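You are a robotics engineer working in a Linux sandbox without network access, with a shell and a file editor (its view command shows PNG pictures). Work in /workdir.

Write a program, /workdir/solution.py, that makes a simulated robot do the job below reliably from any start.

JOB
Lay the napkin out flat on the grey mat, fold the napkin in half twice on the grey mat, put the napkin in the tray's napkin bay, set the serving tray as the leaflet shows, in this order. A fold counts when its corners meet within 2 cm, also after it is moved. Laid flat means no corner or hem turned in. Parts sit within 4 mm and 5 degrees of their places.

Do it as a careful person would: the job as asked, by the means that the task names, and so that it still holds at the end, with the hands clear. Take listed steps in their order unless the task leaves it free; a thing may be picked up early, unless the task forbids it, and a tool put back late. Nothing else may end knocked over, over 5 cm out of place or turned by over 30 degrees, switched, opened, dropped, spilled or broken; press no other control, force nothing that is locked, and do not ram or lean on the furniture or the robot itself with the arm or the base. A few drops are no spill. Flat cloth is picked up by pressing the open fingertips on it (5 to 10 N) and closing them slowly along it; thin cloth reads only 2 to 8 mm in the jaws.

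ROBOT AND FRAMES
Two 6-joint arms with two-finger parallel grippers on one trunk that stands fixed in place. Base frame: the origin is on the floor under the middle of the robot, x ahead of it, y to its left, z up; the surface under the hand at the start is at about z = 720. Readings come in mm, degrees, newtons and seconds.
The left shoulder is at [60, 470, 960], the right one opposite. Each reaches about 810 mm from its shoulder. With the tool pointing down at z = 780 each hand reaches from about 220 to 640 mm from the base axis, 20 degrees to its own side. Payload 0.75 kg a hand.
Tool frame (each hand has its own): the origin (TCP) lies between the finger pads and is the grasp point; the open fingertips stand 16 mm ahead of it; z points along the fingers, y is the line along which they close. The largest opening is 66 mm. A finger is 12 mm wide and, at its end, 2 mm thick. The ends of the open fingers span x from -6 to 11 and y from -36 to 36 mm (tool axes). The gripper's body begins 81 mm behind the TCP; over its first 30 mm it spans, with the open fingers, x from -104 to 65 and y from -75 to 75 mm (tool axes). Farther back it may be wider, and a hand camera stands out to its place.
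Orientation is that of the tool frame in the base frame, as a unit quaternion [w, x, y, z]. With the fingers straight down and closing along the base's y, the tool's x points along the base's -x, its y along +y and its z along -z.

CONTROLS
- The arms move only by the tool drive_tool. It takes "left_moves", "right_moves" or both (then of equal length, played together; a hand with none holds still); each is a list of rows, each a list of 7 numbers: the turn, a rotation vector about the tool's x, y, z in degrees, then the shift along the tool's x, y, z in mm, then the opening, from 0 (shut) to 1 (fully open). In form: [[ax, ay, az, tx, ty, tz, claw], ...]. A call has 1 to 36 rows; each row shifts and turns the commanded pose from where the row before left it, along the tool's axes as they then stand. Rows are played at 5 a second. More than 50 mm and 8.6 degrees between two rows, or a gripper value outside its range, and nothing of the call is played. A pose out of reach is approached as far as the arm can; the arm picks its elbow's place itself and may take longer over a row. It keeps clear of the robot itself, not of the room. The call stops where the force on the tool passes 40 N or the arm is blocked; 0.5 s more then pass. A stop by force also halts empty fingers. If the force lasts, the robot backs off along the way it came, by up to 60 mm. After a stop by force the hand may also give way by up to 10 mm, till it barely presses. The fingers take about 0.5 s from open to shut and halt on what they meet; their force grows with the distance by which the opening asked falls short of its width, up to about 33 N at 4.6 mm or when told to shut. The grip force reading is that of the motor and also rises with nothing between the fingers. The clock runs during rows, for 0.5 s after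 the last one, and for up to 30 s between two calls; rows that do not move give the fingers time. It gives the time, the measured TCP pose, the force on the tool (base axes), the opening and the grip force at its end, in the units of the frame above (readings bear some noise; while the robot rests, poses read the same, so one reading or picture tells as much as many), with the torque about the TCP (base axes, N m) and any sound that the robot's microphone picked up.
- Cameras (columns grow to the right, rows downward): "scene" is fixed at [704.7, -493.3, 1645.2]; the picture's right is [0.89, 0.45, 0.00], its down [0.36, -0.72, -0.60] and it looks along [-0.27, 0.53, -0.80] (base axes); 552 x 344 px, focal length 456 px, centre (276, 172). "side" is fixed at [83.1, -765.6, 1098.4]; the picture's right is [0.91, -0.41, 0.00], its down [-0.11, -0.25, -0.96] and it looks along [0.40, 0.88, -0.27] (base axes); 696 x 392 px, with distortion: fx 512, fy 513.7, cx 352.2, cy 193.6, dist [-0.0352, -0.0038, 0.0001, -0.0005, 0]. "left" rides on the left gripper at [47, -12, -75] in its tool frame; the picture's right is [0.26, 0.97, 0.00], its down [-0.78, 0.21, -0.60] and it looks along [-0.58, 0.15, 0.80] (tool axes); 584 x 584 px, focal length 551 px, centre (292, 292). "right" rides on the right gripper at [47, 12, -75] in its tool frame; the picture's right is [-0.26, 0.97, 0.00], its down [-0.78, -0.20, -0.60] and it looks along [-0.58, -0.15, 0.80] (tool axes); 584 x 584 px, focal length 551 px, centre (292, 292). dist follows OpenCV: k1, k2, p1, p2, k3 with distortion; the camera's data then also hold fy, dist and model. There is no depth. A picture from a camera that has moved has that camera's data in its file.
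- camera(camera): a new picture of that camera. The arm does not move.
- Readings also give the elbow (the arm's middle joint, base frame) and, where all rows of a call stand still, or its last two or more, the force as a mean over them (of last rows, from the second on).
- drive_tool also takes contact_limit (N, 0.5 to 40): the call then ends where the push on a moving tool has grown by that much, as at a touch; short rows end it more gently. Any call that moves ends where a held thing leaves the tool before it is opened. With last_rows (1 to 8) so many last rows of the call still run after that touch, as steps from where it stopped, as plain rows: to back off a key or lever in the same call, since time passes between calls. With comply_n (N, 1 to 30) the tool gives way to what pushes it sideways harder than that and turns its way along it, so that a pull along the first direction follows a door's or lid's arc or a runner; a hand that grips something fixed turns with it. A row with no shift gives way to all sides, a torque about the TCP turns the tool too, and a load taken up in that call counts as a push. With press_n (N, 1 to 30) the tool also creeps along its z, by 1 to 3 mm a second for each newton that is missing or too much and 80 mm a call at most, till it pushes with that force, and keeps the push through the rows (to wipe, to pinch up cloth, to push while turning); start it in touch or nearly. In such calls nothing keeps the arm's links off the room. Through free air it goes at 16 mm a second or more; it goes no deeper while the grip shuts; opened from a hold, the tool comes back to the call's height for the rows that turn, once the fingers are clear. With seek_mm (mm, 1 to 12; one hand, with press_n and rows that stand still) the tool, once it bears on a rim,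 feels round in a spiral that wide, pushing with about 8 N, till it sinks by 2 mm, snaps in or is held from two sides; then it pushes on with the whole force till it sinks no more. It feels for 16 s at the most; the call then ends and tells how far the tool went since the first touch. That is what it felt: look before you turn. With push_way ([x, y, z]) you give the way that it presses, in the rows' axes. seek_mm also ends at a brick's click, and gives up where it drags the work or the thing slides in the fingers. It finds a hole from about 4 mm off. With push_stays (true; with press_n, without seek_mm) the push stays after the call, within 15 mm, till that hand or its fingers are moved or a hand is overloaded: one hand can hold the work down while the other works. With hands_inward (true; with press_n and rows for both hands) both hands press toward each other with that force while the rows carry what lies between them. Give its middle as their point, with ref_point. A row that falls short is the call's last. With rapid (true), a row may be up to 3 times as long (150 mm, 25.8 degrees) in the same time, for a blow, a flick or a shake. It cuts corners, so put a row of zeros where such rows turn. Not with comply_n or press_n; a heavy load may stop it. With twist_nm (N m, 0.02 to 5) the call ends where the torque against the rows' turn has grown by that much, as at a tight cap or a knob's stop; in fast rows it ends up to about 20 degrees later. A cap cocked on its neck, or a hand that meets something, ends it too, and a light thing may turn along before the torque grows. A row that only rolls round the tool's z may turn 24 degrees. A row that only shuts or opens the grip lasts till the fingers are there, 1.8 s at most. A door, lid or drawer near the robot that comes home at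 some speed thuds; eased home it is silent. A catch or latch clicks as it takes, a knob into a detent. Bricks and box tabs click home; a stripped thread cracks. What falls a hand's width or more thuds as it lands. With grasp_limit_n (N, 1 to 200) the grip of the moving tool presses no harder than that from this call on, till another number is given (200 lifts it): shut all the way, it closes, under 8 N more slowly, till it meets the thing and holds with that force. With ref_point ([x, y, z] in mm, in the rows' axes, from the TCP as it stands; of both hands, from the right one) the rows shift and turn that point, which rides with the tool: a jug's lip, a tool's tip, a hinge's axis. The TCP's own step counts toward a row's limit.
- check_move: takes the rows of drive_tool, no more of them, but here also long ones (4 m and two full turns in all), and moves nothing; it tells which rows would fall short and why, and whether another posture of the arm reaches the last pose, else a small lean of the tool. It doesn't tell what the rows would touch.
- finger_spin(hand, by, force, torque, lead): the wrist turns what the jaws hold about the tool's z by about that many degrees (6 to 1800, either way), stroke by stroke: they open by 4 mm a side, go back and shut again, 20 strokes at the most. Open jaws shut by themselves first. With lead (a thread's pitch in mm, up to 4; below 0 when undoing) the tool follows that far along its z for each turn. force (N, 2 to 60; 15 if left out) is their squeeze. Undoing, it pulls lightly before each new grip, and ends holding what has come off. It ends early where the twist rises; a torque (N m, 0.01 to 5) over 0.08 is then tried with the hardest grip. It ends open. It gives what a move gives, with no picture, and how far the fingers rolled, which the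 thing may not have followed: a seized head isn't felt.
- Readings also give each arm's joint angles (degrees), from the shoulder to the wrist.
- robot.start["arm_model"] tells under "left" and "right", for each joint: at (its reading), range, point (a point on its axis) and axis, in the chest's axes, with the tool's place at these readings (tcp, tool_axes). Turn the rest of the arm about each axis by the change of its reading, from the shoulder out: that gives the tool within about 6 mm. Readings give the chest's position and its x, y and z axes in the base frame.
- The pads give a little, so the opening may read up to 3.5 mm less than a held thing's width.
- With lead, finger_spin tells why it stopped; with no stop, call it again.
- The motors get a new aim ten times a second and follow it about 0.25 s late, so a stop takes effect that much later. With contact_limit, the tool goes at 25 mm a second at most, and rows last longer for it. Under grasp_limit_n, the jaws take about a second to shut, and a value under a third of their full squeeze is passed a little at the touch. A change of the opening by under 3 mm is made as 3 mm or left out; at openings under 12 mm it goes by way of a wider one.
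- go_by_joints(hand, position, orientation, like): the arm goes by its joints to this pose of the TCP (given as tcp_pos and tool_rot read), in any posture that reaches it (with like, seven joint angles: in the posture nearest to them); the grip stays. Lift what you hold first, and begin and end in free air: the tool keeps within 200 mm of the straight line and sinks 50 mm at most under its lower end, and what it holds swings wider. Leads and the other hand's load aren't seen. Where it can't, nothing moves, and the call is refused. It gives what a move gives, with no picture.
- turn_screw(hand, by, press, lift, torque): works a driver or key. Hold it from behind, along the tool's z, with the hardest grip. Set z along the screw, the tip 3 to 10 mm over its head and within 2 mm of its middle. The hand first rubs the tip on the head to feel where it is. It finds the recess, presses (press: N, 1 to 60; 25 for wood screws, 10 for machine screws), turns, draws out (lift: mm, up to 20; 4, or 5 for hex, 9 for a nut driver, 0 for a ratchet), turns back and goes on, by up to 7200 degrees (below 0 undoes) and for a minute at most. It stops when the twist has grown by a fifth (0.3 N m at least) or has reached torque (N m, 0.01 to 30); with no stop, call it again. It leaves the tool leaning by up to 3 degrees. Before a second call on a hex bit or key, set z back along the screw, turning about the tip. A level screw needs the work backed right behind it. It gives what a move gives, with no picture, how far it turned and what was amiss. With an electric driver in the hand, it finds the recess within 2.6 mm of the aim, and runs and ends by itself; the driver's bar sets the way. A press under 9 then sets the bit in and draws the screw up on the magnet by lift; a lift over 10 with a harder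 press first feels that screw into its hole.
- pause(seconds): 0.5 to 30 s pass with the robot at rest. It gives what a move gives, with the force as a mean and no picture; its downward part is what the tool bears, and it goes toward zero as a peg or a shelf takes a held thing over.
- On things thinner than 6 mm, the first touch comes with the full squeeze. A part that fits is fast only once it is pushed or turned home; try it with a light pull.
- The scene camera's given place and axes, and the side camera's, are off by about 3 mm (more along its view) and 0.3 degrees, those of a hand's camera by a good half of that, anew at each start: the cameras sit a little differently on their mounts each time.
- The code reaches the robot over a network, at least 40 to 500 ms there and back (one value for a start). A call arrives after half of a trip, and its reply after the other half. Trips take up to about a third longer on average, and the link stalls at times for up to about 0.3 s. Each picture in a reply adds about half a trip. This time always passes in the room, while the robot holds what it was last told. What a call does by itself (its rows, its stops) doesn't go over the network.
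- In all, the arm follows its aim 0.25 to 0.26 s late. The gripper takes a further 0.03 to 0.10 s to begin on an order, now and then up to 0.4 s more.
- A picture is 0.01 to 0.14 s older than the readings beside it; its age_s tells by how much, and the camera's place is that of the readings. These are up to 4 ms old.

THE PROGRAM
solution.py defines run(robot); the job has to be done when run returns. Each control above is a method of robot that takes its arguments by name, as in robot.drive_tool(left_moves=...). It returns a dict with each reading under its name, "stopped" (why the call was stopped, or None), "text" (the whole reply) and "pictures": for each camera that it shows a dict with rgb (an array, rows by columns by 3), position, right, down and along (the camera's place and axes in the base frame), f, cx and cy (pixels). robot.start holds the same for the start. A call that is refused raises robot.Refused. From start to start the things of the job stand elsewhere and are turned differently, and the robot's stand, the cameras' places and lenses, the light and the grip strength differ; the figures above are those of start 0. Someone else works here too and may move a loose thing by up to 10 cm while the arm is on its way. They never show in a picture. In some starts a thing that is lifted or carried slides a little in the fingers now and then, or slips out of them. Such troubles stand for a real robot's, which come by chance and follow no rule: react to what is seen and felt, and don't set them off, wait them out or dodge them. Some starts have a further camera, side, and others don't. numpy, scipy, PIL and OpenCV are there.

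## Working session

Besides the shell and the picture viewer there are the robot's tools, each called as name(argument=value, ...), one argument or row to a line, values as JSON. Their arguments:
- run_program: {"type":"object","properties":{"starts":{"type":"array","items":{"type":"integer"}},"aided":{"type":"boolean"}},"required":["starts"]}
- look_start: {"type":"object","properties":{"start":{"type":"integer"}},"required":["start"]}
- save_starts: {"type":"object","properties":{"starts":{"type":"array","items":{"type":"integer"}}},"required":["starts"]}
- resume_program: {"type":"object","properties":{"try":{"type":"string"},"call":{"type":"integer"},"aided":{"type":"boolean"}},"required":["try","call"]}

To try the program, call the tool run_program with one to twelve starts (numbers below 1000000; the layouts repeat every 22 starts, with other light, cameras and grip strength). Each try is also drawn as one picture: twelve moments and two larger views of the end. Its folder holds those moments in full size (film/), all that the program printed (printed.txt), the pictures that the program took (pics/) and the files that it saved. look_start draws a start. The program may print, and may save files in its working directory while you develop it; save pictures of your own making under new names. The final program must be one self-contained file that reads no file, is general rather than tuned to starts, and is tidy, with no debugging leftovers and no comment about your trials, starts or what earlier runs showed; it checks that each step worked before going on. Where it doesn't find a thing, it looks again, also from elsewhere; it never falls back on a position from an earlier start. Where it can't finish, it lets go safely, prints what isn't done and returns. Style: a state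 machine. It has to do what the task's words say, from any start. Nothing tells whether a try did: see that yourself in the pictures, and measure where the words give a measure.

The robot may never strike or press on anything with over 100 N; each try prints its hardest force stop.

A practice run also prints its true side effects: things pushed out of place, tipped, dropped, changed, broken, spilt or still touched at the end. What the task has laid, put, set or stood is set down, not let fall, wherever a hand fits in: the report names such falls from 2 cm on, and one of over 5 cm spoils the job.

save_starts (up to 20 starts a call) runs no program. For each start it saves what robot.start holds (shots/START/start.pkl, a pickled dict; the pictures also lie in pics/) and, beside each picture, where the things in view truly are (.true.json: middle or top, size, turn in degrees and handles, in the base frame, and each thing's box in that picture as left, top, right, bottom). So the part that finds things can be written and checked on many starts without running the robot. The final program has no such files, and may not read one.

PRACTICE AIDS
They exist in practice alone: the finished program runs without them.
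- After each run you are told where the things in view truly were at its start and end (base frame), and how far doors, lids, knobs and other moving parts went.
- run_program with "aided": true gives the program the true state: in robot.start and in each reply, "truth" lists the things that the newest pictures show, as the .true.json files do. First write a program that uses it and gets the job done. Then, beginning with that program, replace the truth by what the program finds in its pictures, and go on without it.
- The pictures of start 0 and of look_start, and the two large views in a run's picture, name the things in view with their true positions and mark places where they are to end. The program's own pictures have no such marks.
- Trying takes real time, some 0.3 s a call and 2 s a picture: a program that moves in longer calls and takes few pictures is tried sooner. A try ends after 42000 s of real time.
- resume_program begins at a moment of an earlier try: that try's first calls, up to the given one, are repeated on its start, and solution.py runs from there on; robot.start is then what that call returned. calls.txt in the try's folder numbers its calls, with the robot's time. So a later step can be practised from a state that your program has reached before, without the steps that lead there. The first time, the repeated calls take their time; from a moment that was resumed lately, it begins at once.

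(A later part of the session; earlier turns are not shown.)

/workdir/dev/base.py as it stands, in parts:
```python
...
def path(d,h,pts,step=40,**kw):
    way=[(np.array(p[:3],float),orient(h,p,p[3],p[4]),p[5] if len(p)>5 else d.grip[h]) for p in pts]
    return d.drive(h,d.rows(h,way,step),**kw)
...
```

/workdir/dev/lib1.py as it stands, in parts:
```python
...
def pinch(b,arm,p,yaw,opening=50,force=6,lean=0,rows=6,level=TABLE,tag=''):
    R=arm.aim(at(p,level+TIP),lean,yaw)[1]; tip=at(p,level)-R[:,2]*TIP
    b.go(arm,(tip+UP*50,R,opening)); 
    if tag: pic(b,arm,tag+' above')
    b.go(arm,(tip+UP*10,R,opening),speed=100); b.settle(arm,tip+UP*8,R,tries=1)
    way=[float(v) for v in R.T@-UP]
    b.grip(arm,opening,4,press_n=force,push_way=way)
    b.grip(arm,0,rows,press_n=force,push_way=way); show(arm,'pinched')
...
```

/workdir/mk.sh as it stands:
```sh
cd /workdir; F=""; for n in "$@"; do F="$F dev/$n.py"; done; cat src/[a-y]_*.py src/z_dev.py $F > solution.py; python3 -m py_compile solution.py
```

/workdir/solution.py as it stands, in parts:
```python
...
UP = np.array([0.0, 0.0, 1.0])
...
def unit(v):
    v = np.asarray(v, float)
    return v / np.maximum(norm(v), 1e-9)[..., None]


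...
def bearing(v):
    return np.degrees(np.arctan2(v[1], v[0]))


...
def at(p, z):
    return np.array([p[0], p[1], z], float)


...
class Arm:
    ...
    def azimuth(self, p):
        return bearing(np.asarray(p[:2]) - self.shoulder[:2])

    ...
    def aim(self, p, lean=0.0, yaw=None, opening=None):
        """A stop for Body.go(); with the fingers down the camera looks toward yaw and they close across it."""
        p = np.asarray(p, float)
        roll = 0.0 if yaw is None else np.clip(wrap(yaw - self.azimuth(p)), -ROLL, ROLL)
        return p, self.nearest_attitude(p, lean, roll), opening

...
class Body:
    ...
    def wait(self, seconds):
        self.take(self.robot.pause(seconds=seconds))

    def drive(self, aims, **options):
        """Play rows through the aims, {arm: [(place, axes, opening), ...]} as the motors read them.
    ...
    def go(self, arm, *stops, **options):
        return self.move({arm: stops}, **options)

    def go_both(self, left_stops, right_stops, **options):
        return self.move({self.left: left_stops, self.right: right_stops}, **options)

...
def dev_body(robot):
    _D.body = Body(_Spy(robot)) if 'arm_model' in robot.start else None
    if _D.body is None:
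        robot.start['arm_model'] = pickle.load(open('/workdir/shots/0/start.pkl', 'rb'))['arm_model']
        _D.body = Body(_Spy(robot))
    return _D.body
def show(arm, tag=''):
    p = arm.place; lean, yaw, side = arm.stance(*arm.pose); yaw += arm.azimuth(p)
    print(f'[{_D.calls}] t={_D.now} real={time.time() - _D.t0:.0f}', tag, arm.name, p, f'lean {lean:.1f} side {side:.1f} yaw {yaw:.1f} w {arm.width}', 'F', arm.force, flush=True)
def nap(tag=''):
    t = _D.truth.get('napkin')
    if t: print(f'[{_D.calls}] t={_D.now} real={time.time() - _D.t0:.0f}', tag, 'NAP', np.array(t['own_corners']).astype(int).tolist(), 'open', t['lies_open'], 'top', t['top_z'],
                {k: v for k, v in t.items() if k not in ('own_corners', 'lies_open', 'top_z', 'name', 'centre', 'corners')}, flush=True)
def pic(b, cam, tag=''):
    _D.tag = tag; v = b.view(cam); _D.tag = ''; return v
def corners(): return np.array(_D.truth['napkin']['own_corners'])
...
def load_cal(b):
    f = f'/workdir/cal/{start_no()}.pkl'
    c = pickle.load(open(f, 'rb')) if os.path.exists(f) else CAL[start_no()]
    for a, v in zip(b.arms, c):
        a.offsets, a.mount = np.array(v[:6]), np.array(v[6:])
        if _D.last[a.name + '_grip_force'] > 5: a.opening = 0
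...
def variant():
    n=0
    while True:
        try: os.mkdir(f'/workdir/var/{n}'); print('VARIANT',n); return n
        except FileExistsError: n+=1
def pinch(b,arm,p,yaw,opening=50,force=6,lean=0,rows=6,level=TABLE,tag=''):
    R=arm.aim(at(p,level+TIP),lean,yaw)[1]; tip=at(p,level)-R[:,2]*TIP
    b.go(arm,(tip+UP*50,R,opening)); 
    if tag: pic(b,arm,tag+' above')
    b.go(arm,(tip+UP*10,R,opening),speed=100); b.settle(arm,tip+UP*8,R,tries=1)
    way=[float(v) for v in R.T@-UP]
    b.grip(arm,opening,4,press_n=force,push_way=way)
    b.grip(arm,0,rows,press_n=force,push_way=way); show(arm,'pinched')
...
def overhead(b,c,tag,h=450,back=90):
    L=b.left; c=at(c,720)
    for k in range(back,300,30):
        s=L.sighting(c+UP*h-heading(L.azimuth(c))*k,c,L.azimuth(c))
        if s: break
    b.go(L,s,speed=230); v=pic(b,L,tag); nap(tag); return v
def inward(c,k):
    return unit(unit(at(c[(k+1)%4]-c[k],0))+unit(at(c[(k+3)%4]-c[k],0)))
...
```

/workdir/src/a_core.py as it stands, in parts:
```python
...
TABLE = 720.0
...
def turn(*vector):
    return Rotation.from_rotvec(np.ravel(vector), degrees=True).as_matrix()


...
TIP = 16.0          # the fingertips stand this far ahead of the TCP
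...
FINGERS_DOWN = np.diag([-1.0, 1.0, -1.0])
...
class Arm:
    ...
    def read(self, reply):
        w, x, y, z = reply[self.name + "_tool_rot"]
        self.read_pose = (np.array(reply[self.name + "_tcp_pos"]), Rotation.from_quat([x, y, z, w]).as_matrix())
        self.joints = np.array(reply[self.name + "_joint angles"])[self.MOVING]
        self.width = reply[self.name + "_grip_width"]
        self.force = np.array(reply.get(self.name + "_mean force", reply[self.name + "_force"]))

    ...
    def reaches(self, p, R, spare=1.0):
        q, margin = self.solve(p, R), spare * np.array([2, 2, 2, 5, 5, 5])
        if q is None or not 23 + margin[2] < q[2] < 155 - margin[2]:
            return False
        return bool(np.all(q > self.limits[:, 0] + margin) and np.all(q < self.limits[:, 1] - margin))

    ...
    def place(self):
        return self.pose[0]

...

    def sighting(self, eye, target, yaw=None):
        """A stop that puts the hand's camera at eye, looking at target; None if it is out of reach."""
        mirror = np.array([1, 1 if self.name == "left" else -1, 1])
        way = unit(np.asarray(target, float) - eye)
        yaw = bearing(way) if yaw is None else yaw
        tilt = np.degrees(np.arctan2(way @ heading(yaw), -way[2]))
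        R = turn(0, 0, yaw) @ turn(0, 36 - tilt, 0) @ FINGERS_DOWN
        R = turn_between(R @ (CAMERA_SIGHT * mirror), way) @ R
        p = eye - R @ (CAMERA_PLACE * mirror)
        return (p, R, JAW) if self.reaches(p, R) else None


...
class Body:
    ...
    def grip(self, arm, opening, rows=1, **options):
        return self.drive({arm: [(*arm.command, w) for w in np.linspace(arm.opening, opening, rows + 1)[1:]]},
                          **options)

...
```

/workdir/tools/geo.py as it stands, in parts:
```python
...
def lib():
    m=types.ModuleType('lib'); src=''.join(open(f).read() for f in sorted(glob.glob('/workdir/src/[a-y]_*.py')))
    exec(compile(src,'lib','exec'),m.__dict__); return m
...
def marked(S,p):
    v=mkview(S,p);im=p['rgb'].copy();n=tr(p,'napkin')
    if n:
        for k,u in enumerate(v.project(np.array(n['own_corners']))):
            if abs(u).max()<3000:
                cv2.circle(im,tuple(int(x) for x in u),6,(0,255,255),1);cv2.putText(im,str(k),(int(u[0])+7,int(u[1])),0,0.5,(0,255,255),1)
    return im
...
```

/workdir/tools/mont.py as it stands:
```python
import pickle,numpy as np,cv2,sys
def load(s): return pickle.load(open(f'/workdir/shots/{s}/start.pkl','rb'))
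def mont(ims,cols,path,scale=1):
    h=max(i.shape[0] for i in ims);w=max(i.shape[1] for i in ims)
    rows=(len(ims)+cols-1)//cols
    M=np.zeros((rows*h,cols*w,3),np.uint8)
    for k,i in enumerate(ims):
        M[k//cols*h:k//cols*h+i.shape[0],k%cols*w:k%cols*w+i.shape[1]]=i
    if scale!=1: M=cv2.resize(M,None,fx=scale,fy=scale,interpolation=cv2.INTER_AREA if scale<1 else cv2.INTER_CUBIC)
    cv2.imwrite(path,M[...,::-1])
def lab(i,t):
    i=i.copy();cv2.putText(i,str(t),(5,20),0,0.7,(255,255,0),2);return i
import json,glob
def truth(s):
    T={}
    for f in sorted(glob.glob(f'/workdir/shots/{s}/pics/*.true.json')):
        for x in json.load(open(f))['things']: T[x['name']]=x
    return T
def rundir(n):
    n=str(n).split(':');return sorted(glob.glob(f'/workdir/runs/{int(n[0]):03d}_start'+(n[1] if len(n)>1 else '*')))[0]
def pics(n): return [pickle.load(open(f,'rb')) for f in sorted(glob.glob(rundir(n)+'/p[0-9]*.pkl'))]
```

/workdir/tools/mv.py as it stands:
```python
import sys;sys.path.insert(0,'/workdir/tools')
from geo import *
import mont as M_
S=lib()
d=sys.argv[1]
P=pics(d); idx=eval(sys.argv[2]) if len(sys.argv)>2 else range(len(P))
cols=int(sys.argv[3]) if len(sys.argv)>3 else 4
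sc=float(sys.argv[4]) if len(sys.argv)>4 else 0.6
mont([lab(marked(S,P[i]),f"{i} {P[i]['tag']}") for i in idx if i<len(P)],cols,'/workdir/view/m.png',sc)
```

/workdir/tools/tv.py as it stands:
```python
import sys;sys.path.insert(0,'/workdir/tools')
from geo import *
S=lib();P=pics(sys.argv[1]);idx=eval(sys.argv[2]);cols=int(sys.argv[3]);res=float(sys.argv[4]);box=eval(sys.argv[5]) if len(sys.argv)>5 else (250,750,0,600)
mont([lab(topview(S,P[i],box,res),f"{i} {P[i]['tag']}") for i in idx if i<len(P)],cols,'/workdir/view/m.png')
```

resume_program(
  try="029_start10",
  call=43,
  aided=true,
)

```text
start 10: the program crashed; ended at 105 s after 13 calls; force stops 0; side effects: table napkin is still touched; picture: runs/030_start10/film.png
truly, at the start (base frame, mm): napkin middle [393.0, 200.0, 747.0], its own corners [[318.0, 310.0, 727.0], [327.0, 138.0, 727.0], [386.0, 191.0, 797.0], [496.0, 282.0, 727.0]], 21% lying open; grey mat top [518.0, 570.0, 720.0], turned -90.0 degrees; tray's napkin bay top [384.0, 209.0, 726.0], turned -98.0 degrees; serving tray middle [423.0, 203.0, 730.0], turned -98.0 degrees; oil cruet middle [350.0, -143.0, 767.0], turned 151.0 degrees; yellow stopper middle [411.0, -47.0, 733.0], turned -2.0 degrees; salt pot middle [269.0, -73.0, 743.0], turned 100.0 degrees; blue lid middle [573.0, -166.0, 732.0], turned -26.0 degrees; oregano pot middle [427.0, -177.0, 743.0], turned 14.0 degrees; green lid middle [478.0, -9.0, 732.0], turned 55.0 degrees; pepper pot middle [255.0, -151.0, 743.0], turned -120.0 degrees; black lid middle [566.0, -64.0, 732.0], turned -8.0 degrees; brown carton back wall middle [368.0, -665.0, 731.0], turned to 178.0 degrees (shut 90.0, open 0.0); brown carton back top flap middle [454.0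, -665.0, 731.0], turned to 0.0 degrees (shut 90.0, open 0.0); brown carton right wall middle [368.0, -700.0, 724.0], turned to 2.0 degrees (shut 90.0, open 0.0); brown carton back bottom flap middle [281.0, -665.0, 731.0], turned to 0.0 degrees (shut 90.0, open 0.0)
truly, at the end (base frame, mm): napkin middle [469.0, 216.0, 745.0], its own corners [[508.0, 77.0, 741.0], [245.0, 246.0, 820.0], [528.0, 111.0, 749.0], [580.0, 344.0, 749.0]], 40% lying open; grey mat top [518.0, 570.0, 720.0], turned -90.0 degrees; tray's napkin bay top [384.0, 209.0, 726.0], turned -98.0 degrees; serving tray middle [423.0, 203.0, 730.0], turned -98.0 degrees; oil cruet middle [350.0, -143.0, 767.0], turned 151.0 degrees; yellow stopper middle [411.0, -47.0, 733.0], turned -2.0 degrees; salt pot middle [269.0, -73.0, 743.0], turned 100.0 degrees; blue lid middle [573.0, -166.0, 732.0], turned -26.0 degrees; oregano pot middle [427.0, -177.0, 743.0], turned 14.0 degrees; green lid middle [478.0, -9.0, 732.0], turned 55.0 degrees; pepper pot middle [255.0, -151.0, 743.0], turned -120.0 degrees; black lid middle [566.0, -64.0, 732.0], turned -8.0 degrees; folded t-shirt middle [421.0, 999.0, 751.0], turned -89.0 degrees; folded t-shirt middle [418.0, 1002.0, 730.0], turned -91.0 degrees
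truly, parts that move: brown carton back wall turns from 90 (shut) to 0 (open) degrees: 178 at the start, 178 to 178 on the way, 178 at the end; brown carton back top flap turns from 90 (shut) to 0 (open) degrees: 0 at the start, 0 to 0 on the way, 0 at the end; brown carton right wall turns from 90 (shut) to 0 (open) degrees: 2 at the start, 2 to 2 on the way, 2 at the end; brown carton back bottom flap turns from 90 (shut) to 0 (open) degrees: 0 at the start, 0 to 0 on the way, 0 at the end
VARIANT 0
[6] t=92.1 real=35 pinched left [421.  426.2 737.3] lean 0.5 side 0.0 yaw -117.0 w 0.0 F [-2.   0.1  8.8]
[7] t=92.1 real=36 pinched NAP [[468, 479, 721], [485, 183, 894], [419, 428, 720], [745, 547, 721]] open 0.48 top 906.0 {}
[9] t=98.8 real=57 curtain NAP [[507, 86, 760], [573, 110, 1110], [626, 47, 781], [578, 344, 739]] open 0.16 top 1123.0 {}
[10] t=98.8 real=58  left [ 696.5  422.2 1119.3] lean 39.9 side 0.2 yaw -112.2 w 0.0 F [ 2.4 -0.   2.8]
[10] t=98.8 real=58  right [ 565.7  101.9 1111. ] lean 79.6 side 0.2 yaw 48.4 w 1.1 F [ 4.5  6.3 -0.8]
   SHORT 11 right hand row 18 (row 18: the arm would meet the robot's body; short by 5.0 mm and 0.0 degrees)
   SHORT 12 right hand row 1 (row 1: the arm would meet the robot's body; short by 18.0 mm and 1.0 degrees)
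   SHORT 13 right hand row 1 (row 1: the arm would meet the robot's body; short by 18.0 mm and 1.0 degrees)
Traceback (most recent call last):
  File "solution.py", line 688, in run
    b.go_both([s[0] for s in S],[s[1] for s in S],speed=150); nap('laid'); show(L); show(R); pic(b,'scene','laid')
    ~~~~~~~~~^^^^^^^^^^^^^^^^^^^^^^^^^^^^^^^^^^^^^^^^^^^^^^^
  File "solution.py", line 374, in go_both
    return self.move({self.left: left_stops, self.right: right_stops}, **options)
           ~~~~~~~~~^^^^^^^^^^^^^^^^^^^^^^^^^^^^^^^^^^^^^^^^^^^^^^^^^^^^^^^^^^^^^
  File "solution.py", line 368, in move
    raise Trouble("an arm did not get where it was sent")
<run_path>.Trouble: an arm did not get where it was sent
```

```bash
cd /workdir; python3 tools/mv.py 30 "[1,2,3,4,5]" 3 0.75
```

```text
(no output)
```

View /workdir/view/m.png

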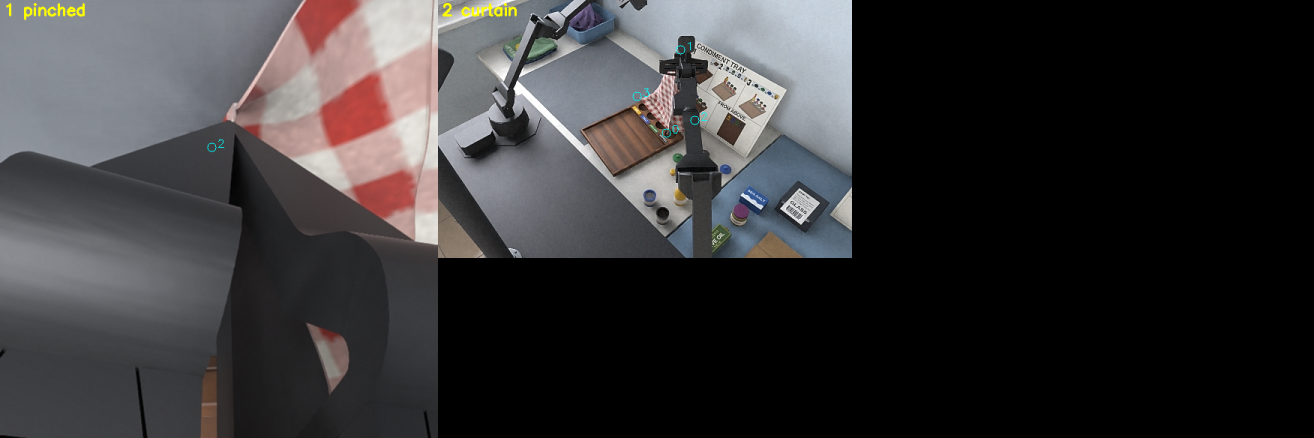

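```bash
cd /workdir; cat > dev/e17.py <<'EOF'
def run(robot):
    b=dev_body(robot); L,R=b.arms; load_cal(b); v=variant()
    pic(b,'scene'); c=corners(); d=inward(c,2); e1=unit(at(c[1]-c[2],0)); e3=unit(at(c[3]-c[2],0))
    p,yaw=[(c[2]+d*42,bearing(d)-90),(c[2]+d*30,bearing(d)),(c[2]+e3*32+e1*12,bearing(e3)-90)][v]
    pinch(b,L,p,yaw,opening=40); pic(b,L,'pinched'); nap('pinched'); rel=yaw-bearing(e1)
    b.go(L,L.aim(L.place+UP*80+e1*20,0,yaw),speed=120); pic(b,L,'lifted'); nap('lifted'); show(L)
    if corners()[2][2]<750: return
    a=np.array([620,55,1120.]); e=np.array([258,155,800.]); u=unit(at(a-e,0)); w=np.array([-u[1],u[0],0]); span=348-(p-c[2])@e1*0.7
    def both(pr,zl=None,leanL=0,rollR=0):
        return L.aim(at(pr+w*span,zl or pr[2]),leanL,bearing(-w)+rel),R.aim(pr,70,R.azimuth(pr)+rollR)
    s0=both(a+UP*10,leanL=0)
    b.go_both([L.aim((520,450,1080),0,-100+rel),s0[0]],[R.aim((500,120,1100),70),s0[1]],speed=170); b.wait(1.5)
    nap('curtain'); pic(b,'scene','curtain'); show(L); show(R)
    S=[both(a-u*30-UP*8),both(a-u*200-UP*170,rollR=(0,-25,25)[v]),both(e,765,rollR=(0,-50,50)[v])]
    b.go_both([s[0] for s in S],[s[1] for s in S],speed=150); nap('laid'); show(L); show(R); pic(b,'scene','laid')
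    b.drive({a:[(*a.command,w) for w in (33,66)] for a in b.arms})
    b.go_both([L.aim(L.place+UP*130,0,None)],[R.aim(R.place+[0,-60,100],70)])
    b.go(R,R.aim((260,-250,1050),50))
    overhead(b,(470,290),'flat',h=520); pic(b,'scene')
EOF
sh mk.sh lib1 e17; rm -rf var; mkdir var; sed 's/if corners()\[2\]\[2\]<750: return/pass/' -i solution.py; for i in 1 2 3; do python3 tools/dry.py 29 -1 2>&1 | cut -c1-150|grep -v NAP | tail -4; done;  rm -rf var; mkdir var; sh mk.sh lib1 e17
```

```text
[12] t=94.90000000000002 real=0  left [ 707.   370.1 1130. ] lean 45.0 side 0.0 yaw -151.4 w 1.2 F [ 8.  -0.4  2.6]
[12] t=94.90000000000002 real=0  right [ 620.   55. 1130.] lean 83.0 side 0.0 yaw 43.2 w 1.2 F [-3.2 -6.3  1.7]
[13] t=99.40000000000002 real=0  left [345.  470.1 765. ] lean 0.0 side 0.0 yaw -151.4 w 1.2 F [ 8.  -0.4  2.6]
[13] t=99.40000000000002 real=0  right [258. 155. 800.] lean 70.0 side 0.0 yaw 72.4 w 1.2 F [-3.2 -6.3  1.7]
[12] t=93.50000000000001 real=0  left [ 708.6  375.9 1130. ] lean 45.0 side 0.0 yaw -61.4 w 1.2 F [ 8.  -0.4  2.6]
[12] t=93.50000000000001 real=0  right [ 620.   55. 1130.] lean 83.0 side 0.0 yaw 43.2 w 1.2 F [-3.2 -6.3  1.7]
[13] t=98.00000000000001 real=0  left [346.6 475.9 765. ] lean -0.0 side 0.0 yaw -61.4 w 1.2 F [ 8.  -0.4  2.6]
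[13] t=98.00000000000001 real=0  right [258. 155. 800.] lean 70.0 side -0.0 yaw 22.4 w 1.2 F [-3.2 -6.3  1.7]
[12] t=93.70000000000002 real=0  left [ 710.2  381.6 1130. ] lean 45.0 side 0.0 yaw -107.3 w 1.2 F [ 8.  -0.4  2.6]
[12] t=93.70000000000002 real=0  right [ 620.   55. 1130.] lean 83.0 side 0.0 yaw 43.2 w 1.2 F [-3.2 -6.3  1.7]
[13] t=98.20000000000002 real=0  left [348.2 481.6 765. ] lean 0.0 side -0.0 yaw -107.3 w 1.2 F [ 8.  -0.4  2.6]
[13] t=98.20000000000002 real=0  right [258. 155. 800.] lean 70.0 side -0.0 yaw 122.4 w 1.2 F [-3.2 -6.3  1.7]
```

resume_program(
  try="029_start10",
  call=43,
  aided=true,
)

```text
start 10: the program ran to its end; ended at 99 s after 9 calls; force stops 0; side effects: table napkin is still touched; picture: runs/031_start10/film.png
truly, at the start (base frame, mm): napkin middle [393.0, 200.0, 747.0], its own corners [[318.0, 310.0, 727.0], [327.0, 138.0, 727.0], [386.0, 191.0, 797.0], [496.0, 282.0, 727.0]], 21% lying open; grey mat top [518.0, 570.0, 720.0], turned -90.0 degrees; tray's napkin bay top [384.0, 209.0, 726.0], turned -98.0 degrees; serving tray middle [423.0, 203.0, 730.0], turned -98.0 degrees; oil cruet middle [350.0, -143.0, 767.0], turned 151.0 degrees; yellow stopper middle [411.0, -47.0, 733.0], turned -2.0 degrees; salt pot middle [269.0, -73.0, 743.0], turned 100.0 degrees; blue lid middle [573.0, -166.0, 732.0], turned -26.0 degrees; oregano pot middle [427.0, -177.0, 743.0], turned 14.0 degrees; green lid middle [478.0, -9.0, 732.0], turned 55.0 degrees; pepper pot middle [255.0, -151.0, 743.0], turned -120.0 degrees; black lid middle [566.0, -64.0, 732.0], turned -8.0 degrees; brown carton back wall middle [368.0, -665.0, 731.0], turned to 178.0 degrees (shut 90.0, open 0.0); brown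 carton back top flap middle [454.0, -665.0, 731.0], turned to 0.0 degrees (shut 90.0, open 0.0); brown carton right wall middle [368.0, -700.0, 724.0], turned to 2.0 degrees (shut 90.0, open 0.0); brown carton back bottom flap middle [281.0, -665.0, 731.0], turned to 0.0 degrees (shut 90.0, open 0.0)
truly, at the end (base frame, mm): napkin middle [566.0, 370.0, 748.0], its own corners [[471.0, 478.0, 721.0], [485.0, 183.0, 893.0], [401.0, 436.0, 722.0], [744.0, 551.0, 721.0]], 48% lying open; tray's napkin bay top [384.0, 209.0, 726.0], turned -98.0 degrees; serving tray middle [423.0, 203.0, 730.0], turned -98.0 degrees; oil cruet middle [350.0, -143.0, 767.0], turned 151.0 degrees; yellow stopper middle [411.0, -47.0, 733.0], turned -2.0 degrees; salt pot middle [269.0, -73.0, 743.0], turned 100.0 degrees; blue lid middle [573.0, -166.0, 732.0], turned -26.0 degrees; oregano pot middle [427.0, -177.0, 743.0], turned 14.0 degrees; green lid middle [478.0, -9.0, 732.0], turned 55.0 degrees; pepper pot middle [255.0, -151.0, 743.0], turned -120.0 degrees; black lid middle [566.0, -64.0, 732.0], turned -8.0 degrees; tray leaflet middle [766.0, 28.0, 853.0], turned -89.0 degrees
truly, parts that move: brown carton back wall turns from 90 (shut) to 0 (open) degrees: 178 at the start, 178 to 178 on the way, 178 at the end; brown carton back top flap turns from 90 (shut) to 0 (open) degrees: 0 at the start, 0 to 0 on the way, 0 at the end; brown carton right wall turns from 90 (shut) to 0 (open) degrees: 2 at the start, 2 to 2 on the way, 2 at the end; brown carton back bottom flap turns from 90 (shut) to 0 (open) degrees: 0 at the start, 0 to 0 on the way, 0 at the end
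VARIANT 0
[6] t=96.7 real=39 pinched left [432.  421.3 737.3] lean 0.2 side -0.1 yaw -116.3 w 0.0 F [-3.9  0.6  8.9]
[7] t=96.7 real=40 pinched NAP [[471, 478, 721], [485, 183, 894], [416, 433, 720], [744, 551, 721]] open 0.47 top 905.0 {}
[9] t=98.7 real=46 lifted NAP [[471, 478, 721], [485, 183, 893], [401, 436, 722], [744, 551, 721]] open 0.48 top 905.0 {}
[9] t=98.7 real=46  left [431.3 405.  803.2] lean -1.6 side 0.1 yaw -116.5 w 0.0 F [ 0.3  0.6 -6.2]
```

resume_program(
  try="029_start10",
  call=43,
  aided=true,
)

```text
start 10: the program crashed; ended at 105 s after 15 calls; force stops 0; side effects: table napkin is still touched; picture: runs/032_start10/film.png
truly, at the start (base frame, mm): napkin middle [393.0, 200.0, 747.0], its own corners [[318.0, 310.0, 727.0], [327.0, 138.0, 727.0], [386.0, 191.0, 797.0], [496.0, 282.0, 727.0]], 21% lying open; grey mat top [518.0, 570.0, 720.0], turned -90.0 degrees; tray's napkin bay top [384.0, 209.0, 726.0], turned -98.0 degrees; serving tray middle [423.0, 203.0, 730.0], turned -98.0 degrees; oil cruet middle [350.0, -143.0, 767.0], turned 151.0 degrees; yellow stopper middle [411.0, -47.0, 733.0], turned -2.0 degrees; salt pot middle [269.0, -73.0, 743.0], turned 100.0 degrees; blue lid middle [573.0, -166.0, 732.0], turned -26.0 degrees; oregano pot middle [427.0, -177.0, 743.0], turned 14.0 degrees; green lid middle [478.0, -9.0, 732.0], turned 55.0 degrees; pepper pot middle [255.0, -151.0, 743.0], turned -120.0 degrees; black lid middle [566.0, -64.0, 732.0], turned -8.0 degrees; brown carton back wall middle [368.0, -665.0, 731.0], turned to 178.0 degrees (shut 90.0, open 0.0); brown carton back top flap middle [454.0, -665.0, 731.0], turned to 0.0 degrees (shut 90.0, open 0.0); brown carton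 right wall middle [368.0, -700.0, 724.0], turned to 2.0 degrees (shut 90.0, open 0.0); brown carton back bottom flap middle [281.0, -665.0, 731.0], turned to 0.0 degrees (shut 90.0, open 0.0)
truly, at the end (base frame, mm): napkin middle [467.0, 289.0, 738.0], its own corners [[616.0, 184.0, 724.0], [276.0, 163.0, 810.0], [335.0, 504.0, 758.0], [687.0, 422.0, 721.0]], 79% lying open; tray's napkin bay top [384.0, 209.0, 726.0], turned -98.0 degrees; serving tray middle [423.0, 203.0, 730.0], turned -98.0 degrees; oil cruet middle [350.0, -143.0, 767.0], turned 151.0 degrees; yellow stopper middle [411.0, -47.0, 733.0], turned -2.0 degrees; salt pot middle [269.0, -73.0, 743.0], turned 100.0 degrees; blue lid middle [573.0, -166.0, 732.0], turned -26.0 degrees; oregano pot middle [427.0, -177.0, 743.0], turned 14.0 degrees; green lid middle [478.0, -9.0, 732.0], turned 55.0 degrees; pepper pot middle [255.0, -151.0, 743.0], turned -120.0 degrees; black lid middle [566.0, -64.0, 732.0], turned -8.0 degrees
truly, parts that move: brown carton back wall turns from 90 (shut) to 0 (open) degrees: 178 at the start, 178 to 178 on the way, 178 at the end; brown carton back top flap turns from 90 (shut) to 0 (open) degrees: 0 at the start, 0 to 0 on the way, 0 at the end; brown carton right wall turns from 90 (shut) to 0 (open) degrees: 2 at the start, 2 to 2 on the way, 2 at the end; brown carton back bottom flap turns from 90 (shut) to 0 (open) degrees: 0 at the start, 0 to 0 on the way, 0 at the end
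VARIANT 1
[6] t=90.4 real=25 pinched left [421.7 426.7 737.3] lean 0.4 side -0.1 yaw -26.9 w 2.0 F [-2.6  0.5  8.7]
[7] t=90.4 real=26 pinched NAP [[467, 474, 721], [485, 183, 894], [397, 444, 732], [741, 550, 721]] open 0.47 top 906.0 {}
[9] t=92.4 real=33 lifted NAP [[456, 465, 759], [485, 183, 894], [397, 428, 800], [723, 548, 721]] open 0.46 top 905.0 {}
[9] t=92.4 real=33  left [421.7 410.3 804.3] lean -1.9 side -0.0 yaw -26.4 w 2.0 F [-0.5  0.1 -4.8]
[11] t=98.7 real=54 curtain NAP [[706, 144, 793], [625, 62, 1127], [705, 399, 1105], [744, 385, 774]] open 0.12 top 1140.0 {}
[12] t=98.7 real=55  left [ 707.8  371.5 1118.2] lean 43.4 side 0.3 yaw -61.8 w 1.7 F [-13.    1.6  -4.9]
[12] t=98.7 real=55  right [ 617.1   54.2 1126.9] lean 82.7 side 0.5 yaw 43.0 w 1.1 F [-10.5  -9.2  -2.3]
   SHORT 13 right hand row 19 (row 19: the arm would meet the robot's body; short by 7.0 mm and 1.0 degrees)
   SHORT 14 right hand row 1 (row 1: the arm would meet the robot's body; short by 20.0 mm and 2.0 degrees)
   SHORT 15 right hand row 1 (row 1: the arm would meet the robot's body; short by 20.0 mm and 2.0 degrees)
Traceback (most recent call last):
  File "solution.py", line 692, in run
    b.go_both([s[0] for s in S],[s[1] for s in S],speed=150); nap('laid'); show(L); show(R); pic(b,'scene','laid')
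    ~~~~~~~~~^^^^^^^^^^^^^^^^^^^^^^^^^^^^^^^^^^^^^^^^^^^^^^^
  File "solution.py", line 374, in go_both
    return self.move({self.left: left_stops, self.right: right_stops}, **options)
           ~~~~~~~~~^^^^^^^^^^^^^^^^^^^^^^^^^^^^^^^^^^^^^^^^^^^^^^^^^^^^^^^^^^^^^
  File "solution.py", line 368, in move
    raise Trouble("an arm did not get where it was sent")
<run_path>.Trouble: an arm did not get where it was sent
```

resume_program(
  try="029_start10",
  call=43,
  aided=true,
)

```text
start 10: the program crashed; ended at 105 s after 15 calls; force stops 0; side effects: table napkin is still touched; picture: runs/033_start10/film.png
truly, at the start (base frame, mm): napkin middle [393.0, 200.0, 747.0], its own corners [[318.0, 310.0, 727.0], [327.0, 138.0, 727.0], [386.0, 191.0, 797.0], [496.0, 282.0, 727.0]], 21% lying open; grey mat top [518.0, 570.0, 720.0], turned -90.0 degrees; tray's napkin bay top [384.0, 209.0, 726.0], turned -98.0 degrees; serving tray middle [423.0, 203.0, 730.0], turned -98.0 degrees; oil cruet middle [350.0, -143.0, 767.0], turned 151.0 degrees; yellow stopper middle [411.0, -47.0, 733.0], turned -2.0 degrees; salt pot middle [269.0, -73.0, 743.0], turned 100.0 degrees; blue lid middle [573.0, -166.0, 732.0], turned -26.0 degrees; oregano pot middle [427.0, -177.0, 743.0], turned 14.0 degrees; green lid middle [478.0, -9.0, 732.0], turned 55.0 degrees; pepper pot middle [255.0, -151.0, 743.0], turned -120.0 degrees; black lid middle [566.0, -64.0, 732.0], turned -8.0 degrees; brown carton back wall middle [368.0, -665.0, 731.0], turned to 178.0 degrees (shut 90.0, open 0.0); brown carton back top flap middle [454.0, -665.0, 731.0], turned to 0.0 degrees (shut 90.0, open 0.0); brown carton right wall middle [368.0, -700.0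, 724.0], turned to 2.0 degrees (shut 90.0, open 0.0); brown carton back bottom flap middle [281.0, -665.0, 731.0], turned to 0.0 degrees (shut 90.0, open 0.0)
truly, at the end (base frame, mm): napkin middle [462.0, 284.0, 742.0], its own corners [[595.0, 66.0, 721.0], [288.0, 158.0, 820.0], [348.0, 493.0, 744.0], [674.0, 430.0, 721.0]], 83% lying open; grey mat top [518.0, 570.0, 720.0], turned -90.0 degrees; tray's napkin bay top [384.0, 209.0, 726.0], turned -98.0 degrees; serving tray middle [423.0, 203.0, 730.0], turned -98.0 degrees; oil cruet middle [350.0, -143.0, 767.0], turned 151.0 degrees; yellow stopper middle [411.0, -47.0, 733.0], turned -2.0 degrees; salt pot middle [269.0, -73.0, 743.0], turned 100.0 degrees; blue lid middle [573.0, -166.0, 732.0], turned -26.0 degrees; oregano pot middle [427.0, -177.0, 743.0], turned 14.0 degrees; green lid middle [478.0, -9.0, 732.0], turned 55.0 degrees; pepper pot middle [255.0, -151.0, 743.0], turned -120.0 degrees; black lid middle [566.0, -64.0, 732.0], turned -8.0 degrees
truly, parts that move: brown carton back wall turns from 90 (shut) to 0 (open) degrees: 178 at the start, 178 to 178 on the way, 178 at the end; brown carton back top flap turns from 90 (shut) to 0 (open) degrees: 0 at the start, 0 to 0 on the way, 0 at the end; brown carton right wall turns from 90 (shut) to 0 (open) degrees: 2 at the start, 2 to 2 on the way, 2 at the end; brown carton back bottom flap turns from 90 (shut) to 0 (open) degrees: 0 at the start, 0 to 0 on the way, 0 at the end
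VARIANT 2
[6] t=90.7 real=28 pinched left [429.6 438.  737.3] lean 0.4 side -0.1 yaw -72.5 w 2.0 F [-1.5  0.3  8.5]
[7] t=90.7 real=29 pinched NAP [[463, 475, 721], [485, 183, 894], [414, 445, 720], [736, 552, 721]] open 0.47 top 906.0 {}
[9] t=92.7 real=36 lifted NAP [[452, 461, 765], [485, 183, 894], [418, 431, 774], [712, 553, 721]] open 0.46 top 905.0 {}
[9] t=92.7 real=36  left [428.2 420.9 805.2] lean -1.7 side -0.1 yaw -72.8 w 1.7 F [-0.8  0.2 -4.5]
[11] t=99.0 real=54 curtain NAP [[704, 49, 786], [627, 62, 1129], [726, 391, 1094], [767, 391, 786]] open 0.11 top 1142.0 {}
[12] t=99.0 real=55  left [ 711.2  381.1 1120. ] lean 43.7 side 0.1 yaw -107.5 w 1.7 F [-13.3   1.8  -6. ]
[12] t=99.0 real=55  right [ 619.7   54.2 1128.8] lean 82.7 side 0.4 yaw 42.9 w 1.1 F [-11.1 -10.   -3. ]
   SHORT 13 right hand row 19 (row 19: the arm would meet the robot's body; short by 9.0 mm and 1.0 degrees)
   SHORT 14 right hand row 1 (row 1: the arm would meet the robot's body; short by 18.0 mm and 3.0 degrees)
   SHORT 15 right hand row 1 (row 1: the arm would meet the robot's body; short by 19.0 mm and 3.0 degrees)
Traceback (most recent call last):
  File "solution.py", line 692, in run
    b.go_both([s[0] for s in S],[s[1] for s in S],speed=150); nap('laid'); show(L); show(R); pic(b,'scene','laid')
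    ~~~~~~~~~^^^^^^^^^^^^^^^^^^^^^^^^^^^^^^^^^^^^^^^^^^^^^^^
  File "solution.py", line 374, in go_both
    return self.move({self.left: left_stops, self.right: right_stops}, **options)
           ~~~~~~~~~^^^^^^^^^^^^^^^^^^^^^^^^^^^^^^^^^^^^^^^^^^^^^^^^^^^^^^^^^^^^^
  File "solution.py", line 368, in move
    raise Trouble("an arm did not get where it was sent")
<run_path>.Trouble: an arm did not get where it was sent
```

```bash
cd /workdir; python3 - <<'EOF'
import sys;sys.path.insert(0,'/workdir/tools')
from geo import *
S=lib();ims=[]
for r in (32,33):
    P=pics(r)
    ims+=[cv2.resize(marked(S,P[2]),(400,400)),cv2.resize(marked(S,P[3])[0:200,150:400],(500,400),interpolation=cv2.INTER_CUBIC)]
    f=sorted(glob.glob(rundir(r)+'/film/*.png'))[-1]; im=cv2.imread(f)[...,::-1]; print(im.shape); ims.append(cv2.resize(im,None,fx=500/im.shape[1],fy=500/im.shape[1]))
mont(ims,3,'view/m.png')
EOF
```

```text
(400, 640, 3)
(400, 640, 3)
```

View /workdir/view/m.png

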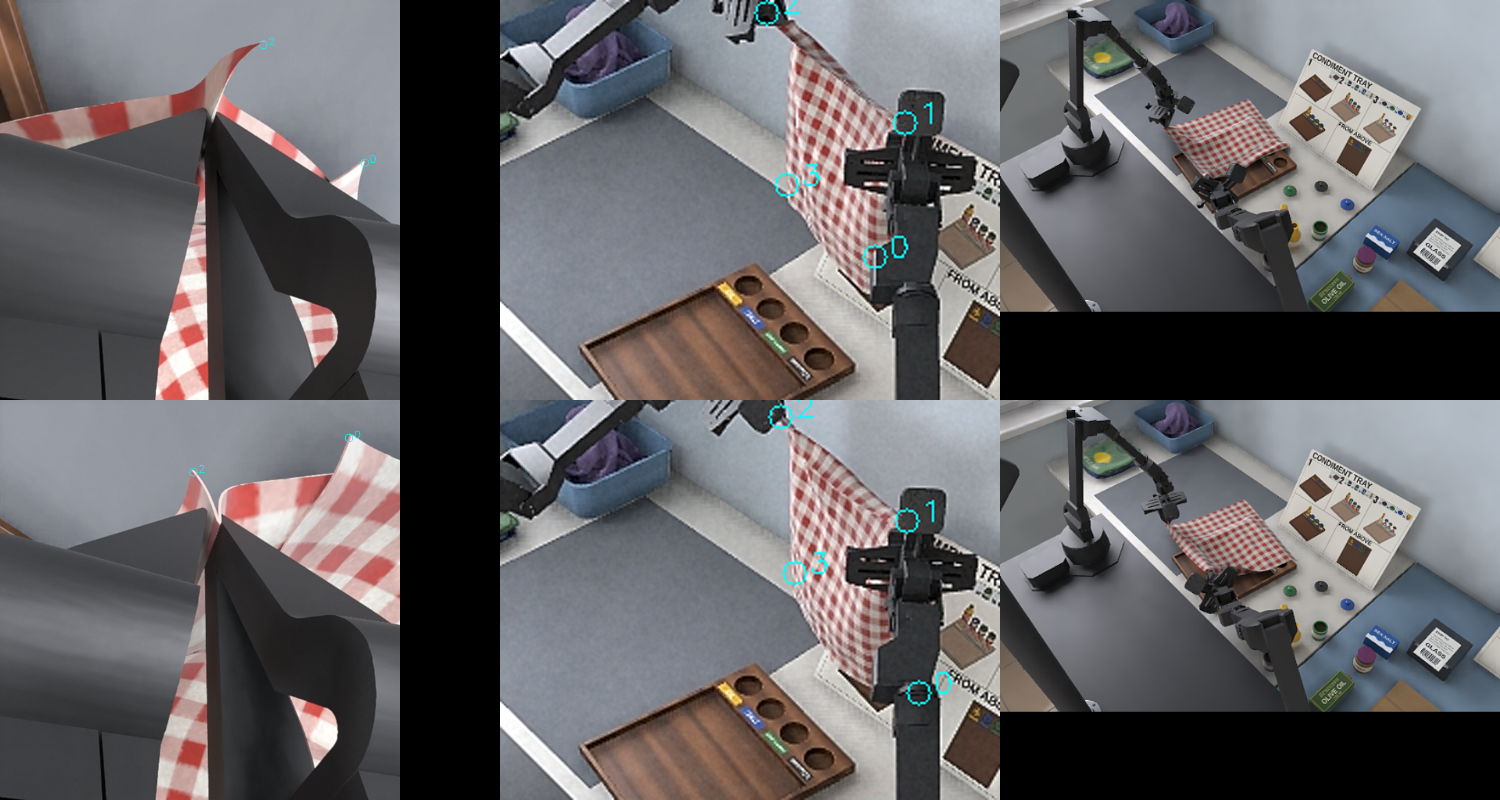

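```bash
cd /workdir; tail -5 runs/033_start10/calls.txt; cat >> dev/lib1.py <<'EOF'
def slide(b,arm,p,q,yaw,yaw2=None,opening=60,force=4,level=TABLE,step=20):
    """press at p, slide to q"""
    yaw2=yaw if yaw2 is None else yaw2
    R=arm.aim(at(p,level+TIP),0,yaw)[1]; tip=at(p,level)-R[:,2]*TIP
    b.go(arm,(tip+UP*50,R,opening)); b.go(arm,(tip+UP*8,R,opening),speed=100)
    way=[float(v) for v in R.T@-UP]
    b.grip(arm,opening,4,press_n=force,push_way=way); show(arm,'pressed')
    z=arm.place[2]; R2=arm.aim(at(q,z),0,yaw2)[1]
    b.go(arm,(at(q,z),R2,opening),speed=step*5,press_n=force,push_way=way); show(arm,'slid')
    b.go(arm,(arm.place+UP*70,None,66))
EOF
cat > dev/e18.py <<'EOF'
def run(robot):
    b=dev_body(robot); L,R=b.arms; load_cal(b)
    b.go_both([L.aim((345,483,760),0,-107)],[R.aim((262,152,795),35,R.azimuth((262,152))+50)],speed=100); show(L); show(R); pic(b,'scene'); nap('laid')
    b.drive({a:[(*a.command,w) for w in (33,66)] for a in b.arms})
    b.go_both([L.aim(L.place+UP*130,0,None)],[R.aim(R.place+[0,-30,130],45)])
    b.go(R,R.aim((260,-250,1050),50))
    overhead(b,(470,290),'flat',h=520); c=corners()
    p=c[3]*0.6+c[2]*0.4+unit(c[0]-c[3])*35
    slide(b,L,p,np.array([490,735,0]),-100,-90); overhead(b,(470,550),'slid',h=520); pic(b,'scene')
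EOF
sh mk.sh lib1 e18; python3 tools/dry.py 33 -1 2>&1 | cut -c1-150|grep -v NAP | tail -4
```

```text
54 99.0 s pause
55 99.1 s camera
56 103.6 s drive_tool
57 104.4 s drive_tool
58 105.3 s drive_tool
[1] t=105.3 real=0  left [345. 483. 760.] lean -0.0 side -0.0 yaw -107.0 w 1.2 F [-13.3   1.8  -6. ]
[1] t=105.3 real=0  right [262. 152. 795.] lean 35.0 side -0.0 yaw 122.0 w 1.2 F [-11.1 -10.   -3. ]
[10] t=121.80000000000001 real=0 pressed left [735.7 357.6 740.8] lean 37.0 side -0.0 yaw -100.0 w 60.0 F [-13.3   1.8  -6. ]
[11] t=127.30000000000001 real=0 slid left [490.  735.  740.8] lean 0.0 side 0.0 yaw -90.0 w 60.0 F [-13.3   1.8  -6. ]
```

```bash
cd /workdir; python3 - <<'EOF'
s=open('src/a_core.py').read()
s=s.replace('''    def sighting(self''','''    def standing(self, spot, yaw, rise=50.0):
        """The most upright pose with both fingertips on a spot, closing across yaw; None if there is none."""
        for tilt in sorted(range(-34, 39, 2), key=abs):
            R = turn(0, 0, yaw) @ turn(0, -tilt, 0) @ FINGERS_DOWN
            p = spot - R[:, 2] * TIP
            if self.reaches(p, R, 1.5) and self.reaches(p + rise * UP, R, 1.5):
                return p, R
        return None

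    def sighting(self''')
open('src/a_core.py','w').write(s)
s=open('dev/lib1.py').read()
s=s.replace("R=arm.aim(at(p,level+TIP),lean,yaw)[1]; tip=at(p,level)-R[:,2]*TIP","tip,R=arm.standing(at(p,level),yaw)")
s=s.replace("R=arm.aim(at(p,level+TIP),0,yaw)[1]; tip=at(p,level)-R[:,2]*TIP","tip,R=arm.standing(at(p,level),yaw)")
s=s.replace("z=arm.place[2]; R2=arm.aim(at(q,z),0,yaw2)[1]\n    b.go(arm,(at(q,z),R2,opening)","z=arm.place[2]; q,R2=arm.standing(at(q,level),yaw2)\n    b.go(arm,(at(q,z),R2,opening)")
open('dev/lib1.py','w').write(s)
EOF
sh mk.sh lib1 e18; python3 tools/dry.py 33 -1 2>&1 | cut -c1-150|grep -v NAP | tail -4
```

```text
  File "/workdir/solution.py", line 690, in slide
    tip,R=arm.standing(at(p,level),yaw)
    ^^^^^
TypeError: cannot unpack non-iterable NoneType object
```

resume_program(
  try="033_start10",
  call=56,
  aided=true,
)

```text
start 10: the program crashed; ended at 107 s after 3 calls; force stops 0; side effects: table napkin is still touched; picture: runs/034_start10/film.png
truly, at the start (base frame, mm): napkin middle [393.0, 200.0, 747.0], its own corners [[318.0, 310.0, 727.0], [327.0, 138.0, 727.0], [386.0, 191.0, 797.0], [496.0, 282.0, 727.0]], 21% lying open; grey mat top [518.0, 570.0, 720.0], turned -90.0 degrees; tray's napkin bay top [384.0, 209.0, 726.0], turned -98.0 degrees; serving tray middle [423.0, 203.0, 730.0], turned -98.0 degrees; oil cruet middle [350.0, -143.0, 767.0], turned 151.0 degrees; yellow stopper middle [411.0, -47.0, 733.0], turned -2.0 degrees; salt pot middle [269.0, -73.0, 743.0], turned 100.0 degrees; blue lid middle [573.0, -166.0, 732.0], turned -26.0 degrees; oregano pot middle [427.0, -177.0, 743.0], turned 14.0 degrees; green lid middle [478.0, -9.0, 732.0], turned 55.0 degrees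; pepper pot middle [255.0, -151.0, 743.0], turned -120.0 degrees; black lid middle [566.0, -64.0, 732.0], turned -8.0 degrees; brown carton back wall middle [368.0, -665.0, 731.0], turned to 178.0 degrees (shut 90.0, open 0.0); brown carton back top flap middle [454.0, -665.0, 731.0], turned to 0.0 degrees (shut 90.0, open 0.0); brown carton right wall middle [368.0, -700.0, 724.0], turned to 2.0 degrees (shut 90.0, open 0.0); brown carton back bottom flap middle [281.0, -665.0, 731.0], turned to 0.0 degrees (shut 90.0, open 0.0)
truly, at the end (base frame, mm): napkin middle [465.0, 283.0, 742.0], its own corners [[599.0, 65.0, 721.0], [288.0, 157.0, 818.0], [351.0, 492.0, 746.0], [677.0, 429.0, 721.0]], 84% lying open; grey mat top [518.0, 570.0, 720.0], turned -90.0 degrees; tray's napkin bay top [384.0, 209.0, 726.0], turned -98.0 degrees; serving tray middle [423.0, 203.0, 730.0], turned -98.0 degrees; oil cruet middle [350.0, -143.0, 767.0], turned 151.0 degrees; yellow stopper middle [411.0, -47.0, 733.0], turned -2.0 degrees; salt pot middle [269.0, -73.0, 743.0], turned 100.0 degrees; blue lid middle [573.0, -166.0, 732.0], turned -26.0 degrees; oregano pot middle [427.0, -177.0, 743.0], turned 14.0 degrees; green lid middle [478.0, -9.0, 732.0], turned 55.0 degrees; pepper pot middle [255.0, -151.0, 743.0], turned -120.0 degrees; black lid middle [566.0, -64.0, 732.0], turned -8.0 degrees
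truly, parts that move: brown carton back wall turns from 90 (shut) to 0 (open) degrees: 178 at the start, 178 to 178 on the way, 178 at the end; brown carton back top flap turns from 90 (shut) to 0 (open) degrees: 0 at the start, 0 to 0 on the way, 0 at the end; brown carton right wall turns from 90 (shut) to 0 (open) degrees: 2 at the start, 2 to 2 on the way, 2 at the end; brown carton back bottom flap turns from 90 (shut) to 0 (open) degrees: 0 at the start, 0 to 0 on the way, 0 at the end
   SHORT 1 right hand row 2 (row 2: the arm would meet the robot's body; short by 4.0 mm and 5.0 degrees)
   SHORT 2 right hand row 2 (row 2: the arm would meet the robot's body; short by 4.0 mm and 5.0 degrees)
   SHORT 3 right hand row 2 (row 2: the arm would meet the robot's body; short by 4.0 mm and 5.0 degrees)
Traceback (most recent call last):
  File "solution.py", line 699, in run
    b.go_both([L.aim((345,483,760),0,-107)],[R.aim((262,152,795),35,R.azimuth((262,152))+50)],speed=100); show(L); show(R); pic(b,'scene'); nap('laid')
    ~~~~~~~~~^^^^^^^^^^^^^^^^^^^^^^^^^^^^^^^^^^^^^^^^^^^^^^^^^^^^^^^^^^^^^^^^^^^^^^^^^^^^^^^^^^^^^^^^^^^
  File "solution.py", line 383, in go_both
    return self.move({self.left: left_stops, self.right: right_stops}, **options)
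           ~~~~~~~~~^^^^^^^^^^^^^^^^^^^^^^^^^^^^^^^^^^^^^^^^^^^^^^^^^^^^^^^^^^^^^
  File "solution.py", line 377, in move
    raise Trouble("an arm did not get where it was sent")
<run_path>.Trouble: an arm did not get where it was sent
```

```bash
cd /workdir; python3 tools/tv.py 34 "[1,2]" 2 1.25 "(180,780,-20,800)"
```

```text
Traceback (most recent call last):
  File "/workdir/tools/tv.py", line 4, in <module>
    mont([lab(topview(S,P[i],box,res),f"{i} {P[i]['tag']}") for i in idx if i<len(P)],cols,'/workdir/view/m.png')
    ~~~~^^^^^^^^^^^^^^^^^^^^^^^^^^^^^^^^^^^^^^^^^^^^^^^^^^^^^^^^^^^^^^^^^^^^^^^^^^^^^^^^^^^^^^^^^^^^^^^^^^^^^^^^^
  File "/workdir/tools/mont.py", line 4, in mont
    h=max(i.shape[0] for i in ims);w=max(i.shape[1] for i in ims)
ValueError: max() iterable argument is empty
```

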